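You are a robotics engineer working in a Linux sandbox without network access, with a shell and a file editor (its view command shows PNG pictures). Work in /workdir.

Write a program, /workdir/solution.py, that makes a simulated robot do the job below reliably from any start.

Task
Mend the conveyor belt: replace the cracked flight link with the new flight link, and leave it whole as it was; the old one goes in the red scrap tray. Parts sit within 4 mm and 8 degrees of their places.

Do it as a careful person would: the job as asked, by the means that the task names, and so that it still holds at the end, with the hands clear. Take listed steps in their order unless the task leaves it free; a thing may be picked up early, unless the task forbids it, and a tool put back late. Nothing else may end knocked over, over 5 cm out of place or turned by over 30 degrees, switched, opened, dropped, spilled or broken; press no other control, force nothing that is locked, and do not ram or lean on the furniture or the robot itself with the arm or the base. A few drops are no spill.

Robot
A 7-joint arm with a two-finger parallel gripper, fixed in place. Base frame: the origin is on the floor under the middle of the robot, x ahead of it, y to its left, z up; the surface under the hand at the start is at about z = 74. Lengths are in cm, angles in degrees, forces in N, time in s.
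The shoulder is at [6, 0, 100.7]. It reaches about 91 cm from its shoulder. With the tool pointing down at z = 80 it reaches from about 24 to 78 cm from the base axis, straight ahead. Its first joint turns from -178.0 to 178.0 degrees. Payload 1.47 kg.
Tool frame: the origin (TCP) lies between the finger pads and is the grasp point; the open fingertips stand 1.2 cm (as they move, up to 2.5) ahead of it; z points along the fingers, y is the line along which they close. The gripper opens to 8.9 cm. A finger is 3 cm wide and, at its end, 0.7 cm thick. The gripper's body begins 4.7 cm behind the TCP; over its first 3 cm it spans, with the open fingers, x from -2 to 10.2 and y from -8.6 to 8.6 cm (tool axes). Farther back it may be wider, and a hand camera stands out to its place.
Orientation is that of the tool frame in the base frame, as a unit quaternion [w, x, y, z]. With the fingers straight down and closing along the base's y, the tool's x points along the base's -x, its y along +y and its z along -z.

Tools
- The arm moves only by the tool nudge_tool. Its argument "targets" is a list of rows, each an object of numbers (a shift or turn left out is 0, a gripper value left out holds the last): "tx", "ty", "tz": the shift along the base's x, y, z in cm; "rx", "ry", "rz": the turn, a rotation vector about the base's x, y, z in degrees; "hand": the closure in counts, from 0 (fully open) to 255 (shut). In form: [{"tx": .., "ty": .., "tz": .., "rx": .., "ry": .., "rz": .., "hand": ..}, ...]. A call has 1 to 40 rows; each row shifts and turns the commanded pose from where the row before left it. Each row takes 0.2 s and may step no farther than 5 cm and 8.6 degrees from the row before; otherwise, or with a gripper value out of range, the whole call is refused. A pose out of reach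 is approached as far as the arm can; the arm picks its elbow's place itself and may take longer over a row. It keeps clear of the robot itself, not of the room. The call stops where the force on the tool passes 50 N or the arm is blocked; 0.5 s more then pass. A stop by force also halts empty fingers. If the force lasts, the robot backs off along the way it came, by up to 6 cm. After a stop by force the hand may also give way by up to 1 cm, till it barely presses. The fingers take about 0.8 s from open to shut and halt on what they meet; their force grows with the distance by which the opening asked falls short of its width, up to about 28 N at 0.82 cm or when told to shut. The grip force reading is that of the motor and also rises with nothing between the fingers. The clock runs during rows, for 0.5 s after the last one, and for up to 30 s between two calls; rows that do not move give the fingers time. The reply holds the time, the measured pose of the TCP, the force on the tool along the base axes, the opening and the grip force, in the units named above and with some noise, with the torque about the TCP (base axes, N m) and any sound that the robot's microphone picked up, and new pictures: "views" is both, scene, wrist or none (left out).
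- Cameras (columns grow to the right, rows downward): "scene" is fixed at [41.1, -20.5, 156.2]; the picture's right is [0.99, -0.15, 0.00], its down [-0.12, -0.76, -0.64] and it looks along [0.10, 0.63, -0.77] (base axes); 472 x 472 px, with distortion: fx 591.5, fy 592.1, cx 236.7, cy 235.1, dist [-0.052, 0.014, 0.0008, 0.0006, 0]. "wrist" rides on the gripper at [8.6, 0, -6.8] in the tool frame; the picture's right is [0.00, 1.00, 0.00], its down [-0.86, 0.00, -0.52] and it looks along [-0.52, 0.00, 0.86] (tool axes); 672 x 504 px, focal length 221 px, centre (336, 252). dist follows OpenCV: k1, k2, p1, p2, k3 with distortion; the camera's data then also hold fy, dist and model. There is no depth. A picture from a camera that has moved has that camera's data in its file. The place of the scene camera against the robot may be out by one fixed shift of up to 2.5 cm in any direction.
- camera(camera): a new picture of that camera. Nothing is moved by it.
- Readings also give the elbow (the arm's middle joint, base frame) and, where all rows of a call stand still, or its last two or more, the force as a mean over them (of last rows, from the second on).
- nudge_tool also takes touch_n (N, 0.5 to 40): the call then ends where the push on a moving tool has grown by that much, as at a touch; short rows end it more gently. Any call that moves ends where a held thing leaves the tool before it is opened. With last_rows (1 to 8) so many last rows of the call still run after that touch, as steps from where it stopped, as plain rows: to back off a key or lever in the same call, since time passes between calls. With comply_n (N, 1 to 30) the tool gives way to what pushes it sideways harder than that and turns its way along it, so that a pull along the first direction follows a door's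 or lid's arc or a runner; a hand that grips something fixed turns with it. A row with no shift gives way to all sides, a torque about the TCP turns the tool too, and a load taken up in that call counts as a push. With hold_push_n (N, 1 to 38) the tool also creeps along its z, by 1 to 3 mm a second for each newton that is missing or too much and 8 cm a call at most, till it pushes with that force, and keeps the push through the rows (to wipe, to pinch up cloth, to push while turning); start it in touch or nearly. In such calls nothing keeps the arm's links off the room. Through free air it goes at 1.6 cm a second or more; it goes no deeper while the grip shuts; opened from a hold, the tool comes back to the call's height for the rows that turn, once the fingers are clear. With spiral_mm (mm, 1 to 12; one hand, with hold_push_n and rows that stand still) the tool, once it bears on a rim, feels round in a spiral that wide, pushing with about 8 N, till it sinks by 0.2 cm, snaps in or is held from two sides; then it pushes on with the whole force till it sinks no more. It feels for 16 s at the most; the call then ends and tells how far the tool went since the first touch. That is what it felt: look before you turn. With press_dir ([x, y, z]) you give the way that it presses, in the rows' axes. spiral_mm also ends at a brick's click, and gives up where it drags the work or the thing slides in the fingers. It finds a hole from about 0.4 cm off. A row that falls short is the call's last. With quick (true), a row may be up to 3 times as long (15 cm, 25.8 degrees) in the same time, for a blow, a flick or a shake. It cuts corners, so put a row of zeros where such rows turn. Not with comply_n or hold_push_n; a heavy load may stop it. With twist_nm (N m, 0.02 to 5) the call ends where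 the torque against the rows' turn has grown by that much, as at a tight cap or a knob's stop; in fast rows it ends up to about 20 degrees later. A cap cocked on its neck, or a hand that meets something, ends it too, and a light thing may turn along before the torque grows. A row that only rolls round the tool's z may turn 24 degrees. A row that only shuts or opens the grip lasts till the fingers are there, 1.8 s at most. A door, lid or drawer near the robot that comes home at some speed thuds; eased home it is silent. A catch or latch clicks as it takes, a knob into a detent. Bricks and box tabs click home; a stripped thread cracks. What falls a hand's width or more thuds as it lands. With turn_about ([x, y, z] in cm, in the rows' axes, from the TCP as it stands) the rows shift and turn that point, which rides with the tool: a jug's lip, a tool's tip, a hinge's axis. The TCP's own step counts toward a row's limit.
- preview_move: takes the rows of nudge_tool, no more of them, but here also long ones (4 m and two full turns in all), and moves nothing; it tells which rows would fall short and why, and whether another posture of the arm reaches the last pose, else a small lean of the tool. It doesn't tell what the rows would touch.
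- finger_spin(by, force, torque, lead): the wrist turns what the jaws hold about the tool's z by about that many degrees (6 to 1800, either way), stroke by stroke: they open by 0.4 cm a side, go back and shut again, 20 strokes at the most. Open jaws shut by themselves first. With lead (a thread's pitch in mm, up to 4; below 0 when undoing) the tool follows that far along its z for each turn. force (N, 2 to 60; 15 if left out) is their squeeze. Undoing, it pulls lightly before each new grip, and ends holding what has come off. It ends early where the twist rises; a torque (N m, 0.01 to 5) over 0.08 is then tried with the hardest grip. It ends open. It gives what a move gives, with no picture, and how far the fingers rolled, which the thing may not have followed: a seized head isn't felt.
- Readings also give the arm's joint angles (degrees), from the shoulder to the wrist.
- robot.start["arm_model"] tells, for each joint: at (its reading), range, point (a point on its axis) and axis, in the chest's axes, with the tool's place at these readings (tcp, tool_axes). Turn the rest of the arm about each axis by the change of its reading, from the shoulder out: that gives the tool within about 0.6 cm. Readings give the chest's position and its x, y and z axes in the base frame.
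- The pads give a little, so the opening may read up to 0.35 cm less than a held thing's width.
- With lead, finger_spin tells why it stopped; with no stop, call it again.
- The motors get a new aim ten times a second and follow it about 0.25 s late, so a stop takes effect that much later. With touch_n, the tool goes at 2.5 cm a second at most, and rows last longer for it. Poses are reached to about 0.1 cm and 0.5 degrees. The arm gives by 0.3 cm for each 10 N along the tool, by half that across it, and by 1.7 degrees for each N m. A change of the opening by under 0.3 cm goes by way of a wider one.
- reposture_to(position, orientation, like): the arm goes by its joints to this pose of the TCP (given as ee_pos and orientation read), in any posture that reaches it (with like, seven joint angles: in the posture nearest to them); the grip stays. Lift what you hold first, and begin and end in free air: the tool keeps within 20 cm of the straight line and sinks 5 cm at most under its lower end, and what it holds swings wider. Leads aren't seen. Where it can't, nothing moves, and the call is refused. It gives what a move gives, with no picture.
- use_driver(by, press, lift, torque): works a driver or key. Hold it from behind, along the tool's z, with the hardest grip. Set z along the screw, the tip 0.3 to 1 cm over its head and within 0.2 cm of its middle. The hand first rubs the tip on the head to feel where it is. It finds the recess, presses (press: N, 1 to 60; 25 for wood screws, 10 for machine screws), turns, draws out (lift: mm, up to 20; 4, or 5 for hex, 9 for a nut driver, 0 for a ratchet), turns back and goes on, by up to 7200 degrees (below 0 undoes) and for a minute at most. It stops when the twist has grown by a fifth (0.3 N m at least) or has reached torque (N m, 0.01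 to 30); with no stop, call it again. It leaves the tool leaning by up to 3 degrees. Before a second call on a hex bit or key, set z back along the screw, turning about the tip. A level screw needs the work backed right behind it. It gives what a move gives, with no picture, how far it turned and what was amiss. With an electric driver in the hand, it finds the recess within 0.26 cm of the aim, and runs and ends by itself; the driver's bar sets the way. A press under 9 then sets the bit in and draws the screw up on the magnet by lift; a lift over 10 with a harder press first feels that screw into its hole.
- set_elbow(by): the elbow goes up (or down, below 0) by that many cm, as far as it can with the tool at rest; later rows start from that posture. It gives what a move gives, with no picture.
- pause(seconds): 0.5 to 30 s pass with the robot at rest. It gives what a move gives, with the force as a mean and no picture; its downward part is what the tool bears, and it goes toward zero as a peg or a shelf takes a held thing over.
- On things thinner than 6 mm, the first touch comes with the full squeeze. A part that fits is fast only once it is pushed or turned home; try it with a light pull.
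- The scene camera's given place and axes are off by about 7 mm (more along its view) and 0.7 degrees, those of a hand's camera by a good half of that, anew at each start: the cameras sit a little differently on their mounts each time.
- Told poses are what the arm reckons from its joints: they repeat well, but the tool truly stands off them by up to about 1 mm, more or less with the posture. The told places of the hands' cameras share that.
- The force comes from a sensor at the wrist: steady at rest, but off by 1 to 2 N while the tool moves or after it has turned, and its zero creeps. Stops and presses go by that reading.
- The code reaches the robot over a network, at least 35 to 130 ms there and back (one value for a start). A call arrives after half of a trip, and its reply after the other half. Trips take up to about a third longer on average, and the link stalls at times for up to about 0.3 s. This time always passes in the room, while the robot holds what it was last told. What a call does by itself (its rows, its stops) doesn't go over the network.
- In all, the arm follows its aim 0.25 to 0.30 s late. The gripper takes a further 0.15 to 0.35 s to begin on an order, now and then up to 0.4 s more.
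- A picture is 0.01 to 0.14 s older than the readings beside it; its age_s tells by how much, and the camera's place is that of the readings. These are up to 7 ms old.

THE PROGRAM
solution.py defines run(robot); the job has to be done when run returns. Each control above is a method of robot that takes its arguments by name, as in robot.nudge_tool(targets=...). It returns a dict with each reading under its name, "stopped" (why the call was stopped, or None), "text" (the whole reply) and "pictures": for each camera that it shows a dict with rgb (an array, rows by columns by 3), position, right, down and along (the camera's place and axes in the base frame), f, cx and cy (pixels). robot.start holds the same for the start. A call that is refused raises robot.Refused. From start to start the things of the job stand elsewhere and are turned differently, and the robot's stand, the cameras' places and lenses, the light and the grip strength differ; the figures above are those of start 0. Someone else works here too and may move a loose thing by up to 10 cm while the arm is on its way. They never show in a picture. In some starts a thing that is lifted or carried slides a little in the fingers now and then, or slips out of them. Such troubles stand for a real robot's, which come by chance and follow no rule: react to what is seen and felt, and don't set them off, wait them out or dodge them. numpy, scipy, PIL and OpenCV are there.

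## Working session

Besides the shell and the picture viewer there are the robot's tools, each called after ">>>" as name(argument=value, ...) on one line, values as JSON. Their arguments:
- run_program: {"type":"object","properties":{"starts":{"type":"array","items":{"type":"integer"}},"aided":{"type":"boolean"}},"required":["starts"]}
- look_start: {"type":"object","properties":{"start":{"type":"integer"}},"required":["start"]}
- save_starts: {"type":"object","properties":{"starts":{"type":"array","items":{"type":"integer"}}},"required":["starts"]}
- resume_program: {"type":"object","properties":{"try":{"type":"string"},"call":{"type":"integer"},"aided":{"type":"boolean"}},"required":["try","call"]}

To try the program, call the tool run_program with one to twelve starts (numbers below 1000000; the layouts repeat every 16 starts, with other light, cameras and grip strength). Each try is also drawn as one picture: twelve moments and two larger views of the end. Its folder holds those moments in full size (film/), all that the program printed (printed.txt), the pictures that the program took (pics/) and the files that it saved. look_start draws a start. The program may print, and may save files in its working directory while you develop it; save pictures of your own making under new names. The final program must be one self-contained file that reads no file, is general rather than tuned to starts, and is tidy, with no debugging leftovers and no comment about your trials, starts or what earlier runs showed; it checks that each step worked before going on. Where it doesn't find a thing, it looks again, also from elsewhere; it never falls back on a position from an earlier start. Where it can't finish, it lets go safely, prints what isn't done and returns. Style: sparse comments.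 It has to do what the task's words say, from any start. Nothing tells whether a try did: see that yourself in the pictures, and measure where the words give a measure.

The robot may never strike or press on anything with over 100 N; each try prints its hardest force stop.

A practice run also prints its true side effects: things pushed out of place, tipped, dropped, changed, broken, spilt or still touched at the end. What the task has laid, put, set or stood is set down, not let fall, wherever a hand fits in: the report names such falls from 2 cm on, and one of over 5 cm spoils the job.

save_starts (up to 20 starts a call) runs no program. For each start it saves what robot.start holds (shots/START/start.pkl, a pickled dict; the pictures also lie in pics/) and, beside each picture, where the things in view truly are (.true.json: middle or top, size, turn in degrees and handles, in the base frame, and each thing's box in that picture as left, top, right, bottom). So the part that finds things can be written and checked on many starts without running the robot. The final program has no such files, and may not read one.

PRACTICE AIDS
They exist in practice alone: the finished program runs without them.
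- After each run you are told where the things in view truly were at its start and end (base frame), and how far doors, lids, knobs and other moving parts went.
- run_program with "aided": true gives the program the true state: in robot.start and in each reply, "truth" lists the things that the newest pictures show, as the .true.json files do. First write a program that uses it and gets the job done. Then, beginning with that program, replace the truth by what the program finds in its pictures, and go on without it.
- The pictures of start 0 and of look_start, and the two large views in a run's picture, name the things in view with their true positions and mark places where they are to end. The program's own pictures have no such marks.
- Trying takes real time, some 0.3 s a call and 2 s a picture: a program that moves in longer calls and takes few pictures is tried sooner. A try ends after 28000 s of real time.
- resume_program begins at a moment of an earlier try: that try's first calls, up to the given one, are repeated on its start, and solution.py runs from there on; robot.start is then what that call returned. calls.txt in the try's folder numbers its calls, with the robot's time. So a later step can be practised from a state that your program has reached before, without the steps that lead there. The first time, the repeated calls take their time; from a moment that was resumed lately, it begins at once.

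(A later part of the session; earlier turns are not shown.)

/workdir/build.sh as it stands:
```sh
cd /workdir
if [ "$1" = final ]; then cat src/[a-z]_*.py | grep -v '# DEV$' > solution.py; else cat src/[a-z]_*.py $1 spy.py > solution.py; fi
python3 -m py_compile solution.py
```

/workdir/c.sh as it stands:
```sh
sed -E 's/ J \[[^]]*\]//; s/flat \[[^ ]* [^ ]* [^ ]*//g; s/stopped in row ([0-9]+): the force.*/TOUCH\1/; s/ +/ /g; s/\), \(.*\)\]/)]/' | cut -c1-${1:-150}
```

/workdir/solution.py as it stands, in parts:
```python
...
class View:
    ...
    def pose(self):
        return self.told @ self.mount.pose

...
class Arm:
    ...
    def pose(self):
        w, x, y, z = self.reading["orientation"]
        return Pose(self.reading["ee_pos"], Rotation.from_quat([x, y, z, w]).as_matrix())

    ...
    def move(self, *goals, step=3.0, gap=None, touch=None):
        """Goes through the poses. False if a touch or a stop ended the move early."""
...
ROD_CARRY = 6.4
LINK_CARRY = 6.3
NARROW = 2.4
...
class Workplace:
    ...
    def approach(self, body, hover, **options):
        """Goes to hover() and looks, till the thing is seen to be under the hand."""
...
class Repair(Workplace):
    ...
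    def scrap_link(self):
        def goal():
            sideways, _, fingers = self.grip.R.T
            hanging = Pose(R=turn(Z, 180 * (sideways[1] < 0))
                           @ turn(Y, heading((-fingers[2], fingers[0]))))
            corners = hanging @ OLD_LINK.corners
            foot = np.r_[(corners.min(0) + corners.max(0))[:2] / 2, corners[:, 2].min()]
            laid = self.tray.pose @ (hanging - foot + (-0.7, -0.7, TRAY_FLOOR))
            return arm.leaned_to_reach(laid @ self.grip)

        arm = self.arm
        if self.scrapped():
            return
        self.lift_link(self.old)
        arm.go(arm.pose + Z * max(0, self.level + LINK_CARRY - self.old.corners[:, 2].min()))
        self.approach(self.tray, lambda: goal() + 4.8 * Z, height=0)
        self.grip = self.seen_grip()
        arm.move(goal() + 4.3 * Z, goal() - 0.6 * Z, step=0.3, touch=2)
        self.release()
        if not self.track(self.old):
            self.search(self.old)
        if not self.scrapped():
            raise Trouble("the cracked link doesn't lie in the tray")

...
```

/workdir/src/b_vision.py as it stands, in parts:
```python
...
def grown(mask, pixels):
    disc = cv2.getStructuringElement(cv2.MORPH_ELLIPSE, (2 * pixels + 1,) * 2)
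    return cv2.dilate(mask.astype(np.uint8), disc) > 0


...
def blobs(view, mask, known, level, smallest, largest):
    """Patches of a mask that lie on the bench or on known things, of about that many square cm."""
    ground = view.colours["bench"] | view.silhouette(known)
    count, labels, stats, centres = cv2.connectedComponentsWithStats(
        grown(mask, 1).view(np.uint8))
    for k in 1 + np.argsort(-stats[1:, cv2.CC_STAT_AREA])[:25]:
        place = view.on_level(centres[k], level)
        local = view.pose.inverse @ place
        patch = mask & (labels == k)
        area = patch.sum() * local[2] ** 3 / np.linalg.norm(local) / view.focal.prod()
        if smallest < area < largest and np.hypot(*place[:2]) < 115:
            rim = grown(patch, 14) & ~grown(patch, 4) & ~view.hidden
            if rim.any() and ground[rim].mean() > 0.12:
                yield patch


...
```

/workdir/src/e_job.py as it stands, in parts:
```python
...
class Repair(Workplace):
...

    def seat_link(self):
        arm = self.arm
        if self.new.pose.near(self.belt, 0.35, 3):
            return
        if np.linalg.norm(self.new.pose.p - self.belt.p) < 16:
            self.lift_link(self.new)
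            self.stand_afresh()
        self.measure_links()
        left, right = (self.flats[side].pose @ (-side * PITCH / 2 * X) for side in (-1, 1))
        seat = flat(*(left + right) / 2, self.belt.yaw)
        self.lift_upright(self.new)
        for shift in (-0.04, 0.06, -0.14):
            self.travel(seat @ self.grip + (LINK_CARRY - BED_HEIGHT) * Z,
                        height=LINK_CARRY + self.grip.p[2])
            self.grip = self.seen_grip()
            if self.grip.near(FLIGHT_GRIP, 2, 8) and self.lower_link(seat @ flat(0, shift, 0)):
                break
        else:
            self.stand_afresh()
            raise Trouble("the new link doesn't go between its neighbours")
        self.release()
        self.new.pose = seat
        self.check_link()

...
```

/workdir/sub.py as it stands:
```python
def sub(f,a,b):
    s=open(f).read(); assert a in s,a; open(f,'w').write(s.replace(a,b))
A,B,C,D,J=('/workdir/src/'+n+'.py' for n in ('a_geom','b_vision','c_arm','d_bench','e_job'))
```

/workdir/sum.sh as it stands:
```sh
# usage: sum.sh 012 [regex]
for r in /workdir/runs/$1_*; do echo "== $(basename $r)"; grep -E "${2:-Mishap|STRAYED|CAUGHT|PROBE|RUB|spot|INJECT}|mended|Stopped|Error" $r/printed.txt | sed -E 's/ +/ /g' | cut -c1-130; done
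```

>>> run_program(starts=[32,33,34,35,36,37,38,39,40,41,42,43])

```text
start 32: the program ran to its end; ended at 215 s after 111 calls; force stops 0; side effects: none; picture: runs/020_start32/film.png
truly, at the start (base frame, cm): flat belt link middle [43.1, 50.2, 77.9], turned -45.0 degrees; flat belt link middle [46.7, 46.7, 77.9], turned -45.0 degrees; flat belt link middle [53.7, 39.6, 77.9], turned -45.0 degrees; flat belt link middle [57.3, 36.1, 77.9], turned -45.0 degrees; new flight link middle [27.2, 66.7, 76.7], turned -89.0 degrees; white hinge rod middle [44.1, 47.7, 77.8], turned -45.0 degrees; white hinge rod middle [47.7, 44.2, 77.8], turned -45.0 degrees; white hinge rod middle [51.2, 40.6, 77.8], turned -45.0 degrees; white hinge rod middle [54.7, 37.1, 77.8], turned -45.0 degrees; cracked flight link middle [50.2, 43.2, 79.7], turned -45.0 degrees; scrap tray top [67.2, 19.1, 74.4], turned -45.0 degrees; rod rest middle [26.9, 43.9, 75.1], turned -45.0 degrees
truly, at the end (base frame, cm): flat belt link middle [43.1, 50.2, 77.9], turned -45.0 degrees; flat belt link middle [46.7, 46.7, 77.9], turned -44.0 degrees; flat belt link middle [53.7, 39.7, 77.9], turned -45.0 degrees; flat belt link middle [57.2, 36.1, 77.9], turned -45.0 degrees; new flight link middle [50.2, 43.2, 79.7], turned -45.0 degrees; white hinge rod middle [44.1, 47.7, 77.8], turned -44.0 degrees; white hinge rod middle [47.7, 44.2, 77.8], turned -44.0 degrees; white hinge rod middle [51.3, 40.7, 77.8], turned -45.0 degrees; white hinge rod middle [54.7, 37.1, 77.8], turned -45.0 degrees; cracked flight link middle [66.3, 19.3, 77.1], turned -45.0 degrees; scrap tray top [67.2, 19.1, 74.4], turned -45.0 degrees; belt leaflet middle [65.9, 55.5, 87.3],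 turned -47.0 degrees; rod rest middle [26.8, 43.9, 75.1], turned -45.0 degrees; red scrap tray middle [67.2, 19.1, 76.0], turned -45.0 degrees

start 33: the program ran to its end; ended at 215 s after 108 calls; force stops 0; side effects: none; picture: runs/020_start33/film.png
truly, at the start (base frame, cm): flat belt link middle [43.1, 36.1, 77.9], turned -45.0 degrees; flat belt link middle [46.7, 32.5, 77.9], turned -45.0 degrees; flat belt link middle [53.7, 25.5, 77.9], turned -45.0 degrees; flat belt link middle [57.3, 21.9, 77.9], turned -45.0 degrees; new flight link middle [35.2, 60.7, 76.7], turned 122.0 degrees; white hinge rod middle [44.1, 33.5, 77.8], turned -45.0 degrees; white hinge rod middle [47.7, 30.0, 77.8], turned -45.0 degrees; white hinge rod middle [51.2, 26.5, 77.8], turned -45.0 degrees; white hinge rod middle [54.7, 22.9, 77.8], turned -45.0 degrees; cracked flight link middle [50.2, 29.0, 79.7], turned -45.0 degrees; scrap tray top [67.2, 5.0, 74.4], turned -45.0 degrees; red scrap tray middle [67.2, 5.0, 76.0], turned -45.0 degrees
truly, at the end (base frame, cm): flat belt link middle [43.1, 36.1, 77.9], turned -45.0 degrees; flat belt link middle [46.6, 32.6, 77.9], turned -45.0 degrees; flat belt link middle [53.8, 25.5, 77.9], turned -45.0 degrees; flat belt link middle [57.3, 21.9, 77.9], turned -45.0 degrees; new flight link middle [50.2, 29.1, 79.7], turned -46.0 degrees; white hinge rod middle [44.1, 33.6, 77.8], turned -45.0 degrees; white hinge rod middle [47.7, 30.1, 77.8], turned -45.0 degrees; white hinge rod middle [51.2, 26.6, 77.8], turned -45.0 degrees; white hinge rod middle [54.7, 23.0, 77.8], turned -45.0 degrees; cracked flight link middle [66.3, 5.0, 77.1], turned -45.0 degrees; scrap tray top [67.2, 5.0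, 74.4], turned -45.0 degrees; rod rest middle [26.9, 29.7, 75.1], turned -45.0 degrees; belt leaflet middle [70.6, 43.8, 87.3], turned -55.0 degrees; red scrap tray middle [67.2, 5.0, 76.0], turned -45.0 degrees

start 34: the program ran to its end; ended at 228 s after 119 calls; force stops 0; side effects: none; picture: runs/020_start34/film.png
truly, at the start (base frame, cm): flat belt link middle [43.1, 50.2, 77.9], turned -45.0 degrees; flat belt link middle [46.7, 46.7, 77.9], turned -45.0 degrees; flat belt link middle [53.7, 39.6, 77.9], turned -45.0 degrees; flat belt link middle [57.3, 36.1, 77.9], turned -45.0 degrees; new flight link middle [35.9, 64.5, 76.7], turned 11.0 degrees; white hinge rod middle [44.1, 47.7, 77.8], turned -45.0 degrees; white hinge rod middle [47.7, 44.2, 77.8], turned -45.0 degrees; white hinge rod middle [51.2, 40.6, 77.8], turned -45.0 degrees; white hinge rod middle [54.7, 37.1, 77.8], turned -45.0 degrees; cracked flight link middle [50.2, 43.2, 79.7], turned -45.0 degrees; scrap tray top [67.2, 19.1, 74.4], turned -45.0 degrees; red scrap tray middle [67.2, 19.1, 76.0], turned -45.0 degrees
truly, at the end (base frame, cm): flat belt link middle [43.1, 50.2, 77.9], turned -45.0 degrees; flat belt link middle [46.7, 46.7, 77.9], turned -46.0 degrees; flat belt link middle [53.8, 39.6, 77.9], turned -45.0 degrees; flat belt link middle [57.3, 36.1, 77.9], turned -45.0 degrees; new flight link middle [50.3, 43.1, 79.7], turned -45.0 degrees; white hinge rod middle [44.2, 47.7, 77.8], turned -46.0 degrees; white hinge rod middle [47.8, 44.2, 77.9], turned -45.0 degrees; white hinge rod middle [51.3, 40.6, 77.8], turned -45.0 degrees; white hinge rod middle [54.8, 37.1, 77.8], turned -45.0 degrees; cracked flight link middle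 [66.4, 19.2, 77.1], turned -45.0 degrees; scrap tray top [67.2, 19.1, 74.4], turned -45.0 degrees; rod rest middle [26.9, 43.9, 75.1], turned -45.0 degrees; red scrap tray middle [67.2, 19.1, 76.0], turned -45.0 degrees; belt leaflet middle [73.6, 63.4, 87.3], turned -32.0 degrees

start 35: the program ran to its end; ended at 227 s after 119 calls; force stops 0; side effects: none; picture: runs/020_start35/film.png
truly, at the start (base frame, cm): flat belt link middle [50.2, 50.2, 77.9], turned -45.0 degrees; flat belt link middle [53.7, 46.7, 77.9], turned -45.0 degrees; flat belt link middle [60.8, 39.6, 77.9], turned -45.0 degrees; flat belt link middle [64.3, 36.1, 77.9], turned -45.0 degrees; new flight link middle [40.5, 67.8, 76.7], turned -171.0 degrees; white hinge rod middle [51.2, 47.7, 77.8], turned -45.0 degrees; white hinge rod middle [54.7, 44.2, 77.8], turned -45.0 degrees; white hinge rod middle [58.3, 40.6, 77.8], turned -45.0 degrees; white hinge rod middle [61.8, 37.1, 77.8], turned -45.0 degrees; cracked flight link middle [57.3, 43.2, 79.7], turned -45.0 degrees; scrap tray top [74.2, 19.1, 74.4], turned -45.0 degrees; rod rest middle [33.9, 43.9, 75.1], turned -45.0 degrees
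truly, at the end (base frame, cm): flat belt link middle [50.2, 50.2, 77.9], turned -45.0 degrees; flat belt link middle [53.8, 46.7, 77.9], turned -45.0 degrees; flat belt link middle [60.9, 39.6, 77.9], turned -46.0 degrees; flat belt link middle [64.3, 36.1, 77.9], turned -45.0 degrees; new flight link middle [57.3, 43.2, 79.7], turned -45.0 degrees; white hinge rod middle [51.2, 47.7, 77.8], turned -45.0 degrees; white hinge rod middle [54.8, 44.2, 77.8], turned -45.0 degrees; white hinge rod middle [58.3, 40.7, 77.8], turned -46.0 degrees; white hinge rod middle [61.8, 37.1, 77.8], turned -45.0 degrees; cracked flight link middle [73.3, 19.2, 77.1], turned -45.0 degrees; scrap tray top [74.2, 19.1, 74.4], turned -45.0 degrees; rod rest middle [33.9, 43.9, 75.1], turned -45.0 degrees; red scrap tray middle [74.2, 19.1, 76.0], turned -45.0 degrees; belt leaflet middle [84.8, 60.3, 87.3], turned -57.0 degrees

start 36: the program ran to its end; ended at 214 s after 109 calls; force stops 0; side effects: none; picture: runs/020_start36/film.png
truly, at the start (base frame, cm): flat belt link middle [43.1, 57.3, 77.9], turned -45.0 degrees; flat belt link middle [46.6, 53.8, 77.9], turned -45.0 degrees; flat belt link middle [53.7, 46.7, 77.9], turned -45.0 degrees; flat belt link middle [57.3, 43.2, 77.9], turned -45.0 degrees; new flight link middle [39.2, 75.4, 76.7], turned 81.0 degrees; white hinge rod middle [44.1, 54.8, 77.8], turned -45.0 degrees; white hinge rod middle [47.7, 51.2, 77.8], turned -45.0 degrees; white hinge rod middle [51.2, 47.7, 77.8], turned -45.0 degrees; white hinge rod middle [54.7, 44.2, 77.8], turned -45.0 degrees; cracked flight link middle [50.2, 50.2, 79.7], turned -45.0 degrees; scrap tray top [67.2, 26.2, 74.4], turned -45.0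 degrees; rod rest middle [26.8, 50.9, 75.1], turned -45.0 degrees
truly, at the end (base frame, cm): flat belt link middle [43.1, 57.3, 77.9], turned -45.0 degrees; flat belt link middle [46.7, 53.7, 77.9], turned -45.0 degrees; flat belt link middle [53.8, 46.7, 77.9], turned -46.0 degrees; flat belt link middle [57.3, 43.1, 77.9], turned -45.0 degrees; new flight link middle [50.3, 50.2, 79.7], turned -45.0 degrees; white hinge rod middle [44.2, 54.8, 77.8], turned -45.0 degrees; white hinge rod middle [47.8, 51.2, 77.8], turned -45.0 degrees; white hinge rod middle [51.3, 47.7, 77.8], turned -46.0 degrees; white hinge rod middle [54.8, 44.1, 77.8], turned -46.0 degrees; cracked flight link middle [66.2, 26.3, 77.1], turned -44.0 degrees; scrap tray top [67.2, 26.2, 74.4], turned -45.0 degrees; rod rest middle [26.9, 50.9, 75.1], turned -45.0 degrees; belt leaflet middle [76.6, 58.5, 87.3], turned -49.0 degrees; red scrap tray middle [67.2, 26.2, 76.0], turned -45.0 degrees

start 37: the program ran to its end; ended at 209 s after 108 calls; force stops 0; side effects: none; picture: runs/020_start37/film.png
truly, at the start (base frame, cm): flat belt link middle [39.6, 53.8, 77.9], turned -45.0 degrees; flat belt link middle [43.1, 50.2, 77.9], turned -45.0 degrees; flat belt link middle [50.2, 43.2, 77.9], turned -45.0 degrees; flat belt link middle [53.7, 39.6, 77.9], turned -45.0 degrees; new flight link middle [27.3, 65.2, 76.7], turned 0.0 degrees; white hinge rod middle [40.6, 51.2, 77.8], turned -45.0 degrees; white hinge rod middle [44.1, 47.7, 77.8], turned -45.0 degrees; white hinge rod middle [47.7, 44.2, 77.8], turned -45.0 degrees; white hinge rod middle [51.2, 40.6, 77.8], turned -45.0 degrees; cracked flight link middle [46.7, 46.7, 79.7], turned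 -45.0 degrees; scrap tray top [63.6, 22.7, 74.4], turned -45.0 degrees; rod rest middle [23.3, 47.4, 75.1], turned -45.0 degrees
truly, at the end (base frame, cm): flat belt link middle [39.6, 53.8, 77.9], turned -45.0 degrees; flat belt link middle [43.2, 50.2, 77.9], turned -45.0 degrees; flat belt link middle [50.3, 43.2, 77.9], turned -46.0 degrees; flat belt link middle [53.8, 39.6, 77.9], turned -45.0 degrees; new flight link middle [46.7, 46.7, 79.7], turned -45.0 degrees; white hinge rod middle [40.6, 51.2, 77.8], turned -45.0 degrees; white hinge rod middle [44.2, 47.7, 77.8], turned -45.0 degrees; white hinge rod middle [47.8, 44.2, 77.8], turned -46.0 degrees; white hinge rod middle [51.2, 40.6, 77.8], turned -45.0 degrees; cracked flight link middle [62.9, 22.6, 77.1], turned -46.0 degrees; scrap tray top [63.7, 22.5, 74.4], turned -45.0 degrees; rod rest middle [23.3, 47.4, 75.1], turned -45.0 degrees; belt leaflet middle [72.5, 59.2, 87.3], turned -61.0 degrees; red scrap tray middle [63.7, 22.5, 76.0], turned -45.0 degrees

start 38: the program ran to its end; ended at 246 s after 120 calls; force stops 0; side effects: none; picture: runs/020_start38/film.png
truly, at the start (base frame, cm): flat belt link middle [32.5, 46.7, 77.9], turned -45.0 degrees; flat belt link middle [36.1, 43.1, 77.9], turned -45.0 degrees; flat belt link middle [43.1, 36.1, 77.9], turned -45.0 degrees; flat belt link middle [46.7, 32.5, 77.9], turned -45.0 degrees; new flight link middle [14.2, 59.4, 76.7], turned -174.0 degrees; white hinge rod middle [33.5, 44.1, 77.8], turned -45.0 degrees; white hinge rod middle [37.1, 40.6, 77.8], turned -45.0 degrees; white hinge rod middle [40.6, 37.1, 77.8], turned -45.0 degrees; white hinge rod middle [44.1, 33.5, 77.8], turned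 -45.0 degrees; cracked flight link middle [39.6, 39.6, 79.7], turned -45.0 degrees; scrap tray top [56.6, 15.6, 74.4], turned -45.0 degrees; red scrap tray middle [56.6, 15.6, 76.0], turned -45.0 degrees
truly, at the end (base frame, cm): flat belt link middle [32.5, 46.7, 77.9], turned -45.0 degrees; flat belt link middle [36.0, 43.2, 77.9], turned -45.0 degrees; flat belt link middle [43.1, 36.1, 77.9], turned -45.0 degrees; flat belt link middle [46.7, 32.5, 77.9], turned -45.0 degrees; new flight link middle [39.6, 39.7, 79.7], turned -46.0 degrees; white hinge rod middle [33.5, 44.2, 77.8], turned -45.0 degrees; white hinge rod middle [37.1, 40.8, 77.8], turned -46.0 degrees; white hinge rod middle [40.6, 37.2, 77.8], turned -45.0 degrees; white hinge rod middle [44.1, 33.6, 77.8], turned -45.0 degrees; cracked flight link middle [55.7, 15.7, 77.1], turned -45.0 degrees; scrap tray top [56.6, 15.6, 74.4], turned -45.0 degrees; rod rest middle [16.3, 40.3, 75.1], turned -45.0 degrees; belt leaflet middle [49.6, 61.3, 87.3], turned -33.0 degrees; red scrap tray middle [56.6, 15.6, 76.0], turned -45.0 degrees

start 39: the program ran to its end; ended at 207 s after 108 calls; force stops 0; side effects: none; picture: runs/020_start39/film.png
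truly, at the start (base frame, cm): flat belt link middle [36.0, 57.3, 77.9], turned -45.0 degrees; flat belt link middle [39.6, 53.8, 77.9], turned -45.0 degrees; flat belt link middle [46.7, 46.7, 77.9], turned -45.0 degrees; flat belt link middle [50.2, 43.2, 77.9], turned -45.0 degrees; new flight link middle [27.8, 72.4, 76.7], turned -91.0 degrees; white hinge rod middle [37.0, 54.8, 77.8], turned -45.0 degrees; white hinge rod middle [40.6, 51.2, 77.8], turned -45.0 degrees; white hinge rod middle [44.1, 47.7, 77.8], turned -45.0 degrees; white hinge rod middle [47.7, 44.2, 77.8], turned -45.0 degrees; cracked flight link middle [43.1, 50.2, 79.7], turned -45.0 degrees; scrap tray top [60.1, 26.2, 74.4], turned -45.0 degrees; red scrap tray middle [60.1, 26.2, 76.0], turned -45.0 degrees
truly, at the end (base frame, cm): flat belt link middle [36.0, 57.3, 77.9], turned -45.0 degrees; flat belt link middle [39.6, 53.8, 77.9], turned -45.0 degrees; flat belt link middle [46.7, 46.7, 77.9], turned -45.0 degrees; flat belt link middle [50.2, 43.2, 77.9], turned -45.0 degrees; new flight link middle [43.2, 50.3, 79.7], turned -45.0 degrees; white hinge rod middle [37.1, 54.8, 77.8], turned -45.0 degrees; white hinge rod middle [40.7, 51.3, 77.8], turned -45.0 degrees; white hinge rod middle [44.2, 47.7, 77.8], turned -45.0 degrees; white hinge rod middle [47.7, 44.2, 77.8], turned -45.0 degrees; cracked flight link middle [59.2, 26.3, 77.1], turned -44.0 degrees; scrap tray top [60.1, 26.2, 74.4], turned -45.0 degrees; rod rest middle [19.8, 50.9, 75.1], turned -45.0 degrees; red scrap tray middle [60.1, 26.2, 76.0], turned -45.0 degrees; belt leaflet middle [69.1, 68.1, 87.3], turned -31.0 degrees

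start 40: the program ran to its end; ended at 256 s after 127 calls; force stops 0; side effects: none; picture: runs/020_start40/film.png
truly, at the start (base frame, cm): flat belt link middle [46.7, 39.6, 77.9], turned -45.0 degrees; flat belt link middle [50.2, 36.1, 77.9], turned -45.0 degrees; flat belt link middle [57.3, 29.0, 77.9], turned -45.0 degrees; flat belt link middle [60.8, 25.5, 77.9], turned -45.0 degrees; new flight link middle [37.1, 57.0, 76.7], turned -105.0 degrees; white hinge rod middle [47.7, 37.1, 77.8], turned -45.0 degrees; white hinge rod middle [51.2, 33.6, 77.8], turned -45.0 degrees; white hinge rod middle [54.7, 30.0, 77.8], turned -45.0 degrees; white hinge rod middle [58.3, 26.5, 77.8], turned -45.0 degrees; cracked flight link middle [53.7, 32.5, 79.7], turned -45.0 degrees; scrap tray top [70.7, 8.5, 74.4], turned -45.0 degrees; rod rest middle [30.4, 33.2, 75.1], turned -45.0 degrees
truly, at the end (base frame, cm): flat belt link middle [46.7, 39.6, 77.9], turned -45.0 degrees; flat belt link middle [50.2, 36.1, 77.9], turned -44.0 degrees; flat belt link middle [57.3, 29.0, 77.9], turned -45.0 degrees; flat belt link middle [60.8, 25.5, 77.9], turned -45.0 degrees; new flight link middle [53.7, 32.6, 79.7], turned -45.0 degrees; white hinge rod middle [47.7, 37.1, 77.8], turned -45.0 degrees; white hinge rod middle [51.2, 33.6, 77.8], turned -45.0 degrees; white hinge rod middle [54.8, 30.1, 77.8], turned -45.0 degrees; white hinge rod middle [58.3, 26.5, 77.8], turned -45.0 degrees; cracked flight link middle [69.8, 8.6, 77.1], turned -45.0 degrees; scrap tray top [70.7, 8.5, 74.4], turned -45.0 degrees; rod rest middle [30.4, 33.3, 75.1], turned -45.0 degrees; red scrap tray middle [70.7, 8.5, 76.0], turned -45.0 degrees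; belt leaflet middle [75.0, 53.2, 87.3], turned -61.0 degrees

start 41: the program ran to its end; ended at 242 s after 119 calls; force stops 0; side effects: none; picture: runs/020_start41/film.png
truly, at the start (base frame, cm): flat belt link middle [43.1, 43.2, 77.9], turned -45.0 degrees; flat belt link middle [46.7, 39.6, 77.9], turned -45.0 degrees; flat belt link middle [53.7, 32.5, 77.9], turned -45.0 degrees; flat belt link middle [57.3, 29.0, 77.9], turned -45.0 degrees; new flight link middle [33.9, 58.5, 76.7], turned -139.0 degrees; white hinge rod middle [44.1, 40.6, 77.8], turned -45.0 degrees; white hinge rod middle [47.7, 37.1, 77.8], turned -45.0 degrees; white hinge rod middle [51.2, 33.6, 77.8], turned -45.0 degrees; white hinge rod middle [54.7, 30.0, 77.8], turned -45.0 degrees; cracked flight link middle [50.2, 36.1, 79.7], turned -45.0 degrees; scrap tray top [67.2, 12.0, 74.4], turned -45.0 degrees; rod rest middle [26.9, 36.8, 75.1], turned -45.0 degrees
truly, at the end (base frame, cm): flat belt link middle [43.1, 43.1, 77.9], turned -45.0 degrees; flat belt link middle [46.7, 39.6, 77.9], turned -45.0 degrees; flat belt link middle [53.9, 32.5, 77.9], turned -45.0 degrees; flat belt link middle [57.3, 29.0, 77.9], turned -45.0 degrees; new flight link middle [50.3, 36.1, 79.7], turned -45.0 degrees; white hinge rod middle [44.2, 40.6, 77.8], turned -45.0 degrees; white hinge rod middle [47.8, 37.1, 77.8], turned -45.0 degrees; white hinge rod middle [51.3, 33.5, 77.8], turned -45.0 degrees; white hinge rod middle [54.8, 30.0, 77.8], turned -45.0 degrees; cracked flight link middle [66.3, 12.2, 77.1], turned -45.0 degrees; scrap tray top [67.2, 12.0, 74.4], turned -45.0 degrees; rod rest middle [26.9, 36.8, 75.1], turned -45.0 degrees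; red scrap tray middle [67.2, 12.0, 76.0], turned -45.0 degrees; belt leaflet middle [74.8, 55.7, 87.3], turned -51.0 degrees

start 42: the program ran to its end; ended at 245 s after 116 calls; force stops 0; side effects: none; picture: runs/020_start42/film.png
truly, at the start (base frame, cm): flat belt link middle [46.6, 53.8, 77.9], turned -45.0 degrees; flat belt link middle [50.2, 50.2, 77.9], turned -45.0 degrees; flat belt link middle [57.3, 43.2, 77.9], turned -45.0 degrees; flat belt link middle [60.8, 39.6, 77.9], turned -45.0 degrees; new flight link middle [34.7, 67.0, 76.7], turned 52.0 degrees; white hinge rod middle [47.7, 51.2, 77.8], turned -45.0 degrees; white hinge rod middle [51.2, 47.7, 77.8], turned -45.0 degrees; white hinge rod middle [54.7, 44.2, 77.8], turned -45.0 degrees; white hinge rod middle [58.3, 40.6, 77.8], turned -45.0 degrees; cracked flight link middle [53.7, 46.7, 79.7], turned -45.0 degrees; scrap tray top [70.7, 22.7, 74.4], turned -45.0 degrees; rod rest middle [30.4, 47.4, 75.1], turned -45.0 degrees
truly, at the end (base frame, cm): flat belt link middle [46.6, 53.8, 77.9], turned -45.0 degrees; flat belt link middle [50.3, 50.2, 77.9], turned -45.0 degrees; flat belt link middle [57.3, 43.2, 77.9], turned -45.0 degrees; flat belt link middle [60.8, 39.6, 77.9], turned -45.0 degrees; new flight link middle [53.8, 46.7, 79.7], turned -45.0 degrees; white hinge rod middle [47.7, 51.2, 77.8], turned -45.0 degrees; white hinge rod middle [51.3, 47.7, 77.8], turned -45.0 degrees; white hinge rod middle [54.8, 44.2, 77.8], turned -45.0 degrees; white hinge rod middle [58.3, 40.6, 77.8], turned -45.0 degrees; cracked flight link middle [69.8, 22.8, 77.1], turned -45.0 degrees; scrap tray top [70.7, 22.7, 74.4], turned -45.0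 degrees; rod rest middle [30.4, 47.4, 75.1], turned -45.0 degrees; belt leaflet middle [73.2, 62.1, 87.3], turned -31.0 degrees; red scrap tray middle [70.7, 22.7, 76.0], turned -45.0 degrees

start 43: the program ran to its end; ended at 211 s after 108 calls; force stops 0; side effects: none; picture: runs/020_start43/film.png
truly, at the start (base frame, cm): flat belt link middle [43.1, 43.2, 77.9], turned -45.0 degrees; flat belt link middle [46.7, 39.6, 77.9], turned -45.0 degrees; flat belt link middle [53.7, 32.5, 77.9], turned -45.0 degrees; flat belt link middle [57.3, 29.0, 77.9], turned -45.0 degrees; new flight link middle [30.1, 57.2, 76.7], turned -72.0 degrees; white hinge rod middle [44.1, 40.6, 77.8], turned -45.0 degrees; white hinge rod middle [47.7, 37.1, 77.8], turned -45.0 degrees; white hinge rod middle [51.2, 33.6, 77.8], turned -45.0 degrees; white hinge rod middle [54.7, 30.0, 77.8], turned -45.0 degrees; cracked flight link middle [50.2, 36.1, 79.7], turned -45.0 degrees; scrap tray top [67.2, 12.0, 74.4], turned -45.0 degrees; rod rest middle [26.9, 36.8, 75.1], turned -45.0 degrees
truly, at the end (base frame, cm): flat belt link middle [43.1, 43.2, 77.9], turned -45.0 degrees; flat belt link middle [46.7, 39.6, 77.9], turned -45.0 degrees; flat belt link middle [53.8, 32.6, 77.9], turned -45.0 degrees; flat belt link middle [57.3, 29.0, 77.9], turned -45.0 degrees; new flight link middle [50.3, 36.1, 79.7], turned -46.0 degrees; white hinge rod middle [44.2, 40.6, 77.8], turned -45.0 degrees; white hinge rod middle [47.8, 37.1, 77.8], turned -45.0 degrees; white hinge rod middle [51.3, 33.6, 77.8], turned -46.0 degrees; white hinge rod middle [54.7, 30.0, 77.8], turned -45.0 degrees; cracked flight link middle [66.3, 12.1, 77.1], turned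 -45.0 degrees; scrap tray top [67.2, 12.0, 74.4], turned -45.0 degrees; rod rest middle [26.9, 36.8, 75.1], turned -45.0 degrees; red scrap tray middle [67.2, 12.0, 76.0], turned -45.0 degrees; belt leaflet middle [74.8, 53.8, 87.3], turned -50.0 degrees
```

```bash
cd /workdir && ./sum.sh 020; ls runs/020_start32
```

```text
== 020_start32
RUB [-0.04 0.03 0. ] [-0.37 0.25 -0.07]
The belt is mended.
== 020_start33
The belt is mended.
== 020_start34
spot [-19. 66.06 74.05] [ 0. 0. 55.37]
The belt is mended.
== 020_start35
spot [-17.03 71.17 73.97] [ -0. -0. -126.99]
The belt is mended.
== 020_start36
The belt is mended.
== 020_start37
The belt is mended.
== 020_start38
The belt is mended.
== 020_start39
The belt is mended.
== 020_start40
Mishap: stopped in row 12: the held thing left the tool; the commanded pose is now the measured one.
The belt is mended.
== 020_start41
RUB [0.03 0.08 0.09] [0.31 0.2 0.02]
The belt is mended.
== 020_start42
The belt is mended.
== 020_start43
The belt is mended.
calls.txt
film
film.png
log.pkl
pics
printed.txt
solution.py
```

```bash
cd /workdir; grep -B4 -A26 Mishap runs/020_start40/printed.txt | ./c.sh 130; echo; sed -n '/STEP put the cracked/,/STEP set/p' runs/020_start37/printed.txt | ./c.sh 130
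```

```text
 #65 pic 24 wrist 
adopt new link [(0.74, 0.01)] [-14.06 66.59 76.67] [ -0.3 0.01 -59.74]
held [ 0.02 -0.01 4.94] [ 0.49 0.05 -0.08]
 #66 t125.0 [3.59, 61.41, 85.23] F [1.9, 0.6, -0.5] g 0.0 stopped in row 12: the held thing left the tool; the command 
Mishap: stopped in row 12: the held thing left the tool; the commanded pose is now the measured one.
 #67 t126.9 [3.11, 61.39, 85.31] F [-0.3, 0.4, -0.5] g 1.21 
 #68 t128.3 [3.08, 61.43, 89.29] F [-0.2, 0.4, -0.1] g 1.21 
 #69 t132.0 [-7.39, 48.87, 93.94] F [-0.4, 0.4, -0.4] g 8.89 
 #70 pic 25 wrist 
 #71 t134.7 [3.66, 48.97, 94.02] F [-0.4, 0.1, 0.0] g 8.89 
 #72 pic 26 wrist 
 #73 t137.3 [14.63, 48.97, 94.01] F [-0.1, 0.2, -0.3] g 8.89 
 #74 pic 27 wrist 
adopt scrap tray [(0.65, 0.0)] [43.92 56.19 74.01] [-0.1 0.02 0.05]
adopt rod rest [(0.84, 0.03)] [-2.02 44.98 73.98] [ 0.05 -0.1 0.41]
adopt new link [(0.89, 0.0)] [-9.02 61.93 73.82] [ 0.27 -0.4 -49.96]
 #75 t152.0 [14.98, 56.96, 85.94] F [-0.8, 0.4, -0.3] g 8.89 
 #76 pic 28 wrist 
links 0.94 [-10.01 0.02 -0.09] [-5.03 -0.02 -0.01] [4.98 0.01 0.26] [10. 0.03 -0.03]
 #77 t156.0 [-8.93, 62.02, 83.85] F [-0.4, 0.1, -0.2] g 2.38 
 #78 pic 29 wrist 
adopt new link [(0.92, 0.01)] [-8.92 61.92 73.96] [ 0.07 0.03 -49.81]
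grasp new link [0. 0. 4.8] [0. 0. 0.] 0 0
 #79 t157.8 [-8.92, 61.83, 82.79] F [-0.2, -0.4, -0.5] g 2.38 
 #80 t160.6 [-8.92, 61.98, 78.76] F [0.2, 0.8, 0.2] g 2.38 
 #81 t162.5 [-8.9, 61.98, 78.75] F [-0.2, 0.9, 0.1] g 0.82 
 #82 t164.6 [-8.95, 61.96, 81.53] F [-0.1, -0.2, -1.6] g 0.82 
 #83 pic 30 wrist 
adopt new link [(0.77, 0.0)] [-9. 61.92 76.7 ] [ -0.07 0.46 -50.06]
held [-0.03 0.04 4.83] [ 0.25 -0.26 0.02]
 #84 t168.6 [14.96, 61.07, 85.1] F [0.1, 0.1, -1.0] g 0.82 

STEP put the cracked link in the scrap tray
 #42 t80.4 [-0.1, 66.0, 86.72] F [-0.2, -0.1, 0.3] g 2.44 
 #43 pic 17 wrist 
adopt cracked link [(0.92, 0.0)] [-0.08 65.97 76.97] [-0.04 -0.01 0. ]
grasp cracked link [0. 0. 4.8] [0. 0. 0.] 0 0
 #44 t81.8 [-0.08, 65.96, 85.81] F [-0.0, 0.1, 0.1] g 2.44 
 #45 t84.4 [-0.06, 65.99, 81.74] F [0.0, -0.1, 0.2] g 2.44 
 #46 t86.5 [-0.06, 65.98, 81.74] F [-0.1, -0.0, 0.1] g 0.81 
 #47 t88.5 [-0.04, 65.96, 84.54] F [0.2, 0.1, -1.2] g 0.81 
 #48 pic 18 wrist 
adopt cracked link [(0.55, 0.0)] [-0.03 65.93 79.81] [-0.62 -0.5 -0.18]
held [ 0.02 -0.03 4.73] [ 0.4 -0.02 0.1 ]
 #49 t90.2 [-0.05, 65.94, 85.11] F [-0.2, 0.1, -1.3] g 0.81 
 #50 t93.8 [28.02, 60.24, 83.94] F [-0.1, 0.2, -1.1] g 0.81 
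 #51 pic 19 wrist 
adopt scrap tray [(0.82, 0.01)] [29.06 61.15 73.98] [-0.03 -0. -0.44]
 #52 pic 20 wrist 
adopt cracked link [(0.83, 0.0)] [27.96 60.31 77.87] [-0.36 0.32 0.02]
held [ 0.03 -0.11 6.07] [ 0.72 -0.35 0.01]
 #53 t99.3 [28.43, 60.41, 80.58] F [-0.1, 0.1, 0.2] g 0.81 TOUCH21
 #54 t101.3 [28.43, 60.41, 80.58] F [-0.1, -0.1, 0.0] g 2.04 
 #55 t102.8 [28.4, 60.3, 84.58] F [-0.1, -0.1, 0.3] g 2.04 
 #56 pic 21 wrist 
adopt cracked link [(0.95, 0.0)] [28.38 60.51 74.46] [-0.04 0.24 -0.75]
STEP set the new link in the belt
```

```bash
cd /workdir && python3 - <<'EOF'
from sub import *
sub(D,'LINK_CARRY = 6.3','LINK_CARRY = 7.2')
sub(J,'''        self.approach(self.tray, lambda: goal() + 4.8 * Z, height=0)
''','''        self.approach(self.tray, lambda: goal() + 6.5 * Z, height=arm.pose.p[2] - self.level)
''')
sub(J,'''        arm.move(goal() + 4.3 * Z, goal() - 0.6 * Z, step=0.3, touch=2)''','''        arm.move(goal() + 4.5 * Z, goal() - 0.6 * Z, step=0.3, touch=2)''')
EOF
./build.sh final; wc solution.py; awk 'length>100{print FILENAME": "FNR": "length}' solution.py; grep -nE 'DBG|DEV|ps\(|truth|open\(' solution.py; python3 -m pyflakes solution.py; python3 -m pycodestyle --max-line-length=100 solution.py; python3 - <<'EOF'
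import ast,re,collections
s=open('/workdir/solution.py').read()
t=ast.parse(s)
names=collections.Counter(re.findall(r'[A-Za-z_][A-Za-z_0-9]*',s))
for n in ast.walk(t):
    if isinstance(n,(ast.FunctionDef,ast.ClassDef)) and names[n.name]<2: print('unused def',n.name)
    if isinstance(n,ast.Name) and isinstance(n.ctx,ast.Store) and names[n.id]<2: print('unused',n.id)
    if isinstance(n,ast.Attribute) and isinstance(n.ctx,ast.Store) and len(re.findall(r'\.'+n.attr+r'\b',s))<2: print('unused attr',n.attr)
    if isinstance(n,ast.FunctionDef):
        loads={m.id for m in ast.walk(n) if isinstance(m,ast.Name) and isinstance(m.ctx,ast.Load)}
        st={m.id for m in ast.walk(n) if isinstance(m,ast.Name) and isinstance(m.ctx,ast.Store)}|{a.arg for a in n.args.args}
        if st-loads-{'_','self'}: print(n.name,st-loads-{'_','self'})
    if isinstance(n,ast.alias) and names[(n.asname or n.name)]<2: print('import',n.name)
print([s[:m.start()].count('\n')+1 for m in re.finditer(r'\n\n\n\n',s)])
EOF
grep -nE -B2 -A2 '^# ' solution.py | head -60
```

```text
 1347  7096 59502 solution.py
789:def link_grasps():
803:def rod_grasps():
994:        grasps = rod_grasps() if body.shape is ROD else link_grasps()
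blobs {'count'}
unused def run
unused def __matmul__
unused def __add__
unused def __sub__
seat_link {'arm'}
[]
41-
42-
43:# Geometry
44-
45-def turn(axis, degrees):
--
112-
113-
114:# Shapes of the parts
115-
116-class Prism:
--
250-
251-
252:# Pictures
253-
254-class Mount:
--
618-
619-
620:# The arm
621-
622-WIDE_OPEN = 8.9
623-ROW_KEYS = ("tx", "ty", "tz", "rx", "ry", "rz")
624:# Fingers down and closing along x, with the hand's camera toward +y.
625-FINGERS_DOWN = np.array([[0.0, 1, 0], [1, 0, 0], [0, 0, -1]])
626-
--
764-
765-
766:# Finding and handling things
767-
768-FLIGHT_GRIP = downward(0, 0, 4.8)
--
1080-
1081-
1082:# The job
1083-
1084-TRIES = 5
1085:# Where to feel for a hole that isn't met at once: sideways and upward.
1086-PROBES = ((0, 0), (0, 0.3), (0, -0.3), (0.3, 0), (-0.3, 0), (0, 0.6))
1087-WIGGLES = ((-0.2, 0), (0.2, 0), (0, 0.15), (0, -0.1), (-0.4, 0), (0.4, 0))
python3.13: No module named pyflakes
python3.13: No module named pycodestyle
```

```bash
cd /workdir && python3 - <<'EOF'
from sub import *
sub(B,'''    count, labels, stats, centres = cv2.connectedComponentsWithStats(
        grown(mask, 1).view(np.uint8))''','''    _, labels, stats, centres = cv2.connectedComponentsWithStats(grown(mask, 1).view(np.uint8))''')
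sub(J,'''    def seat_link(self):
        arm = self.arm
''','''    def seat_link(self):
''')
sub(J,'''# Where to feel for a hole that isn't met at once: sideways and upward.''','''# Sideways and upward offsets, to feel for a hole and to ease a rod that catches.''')
EOF
./build.sh final
```

```text
(no output)
```

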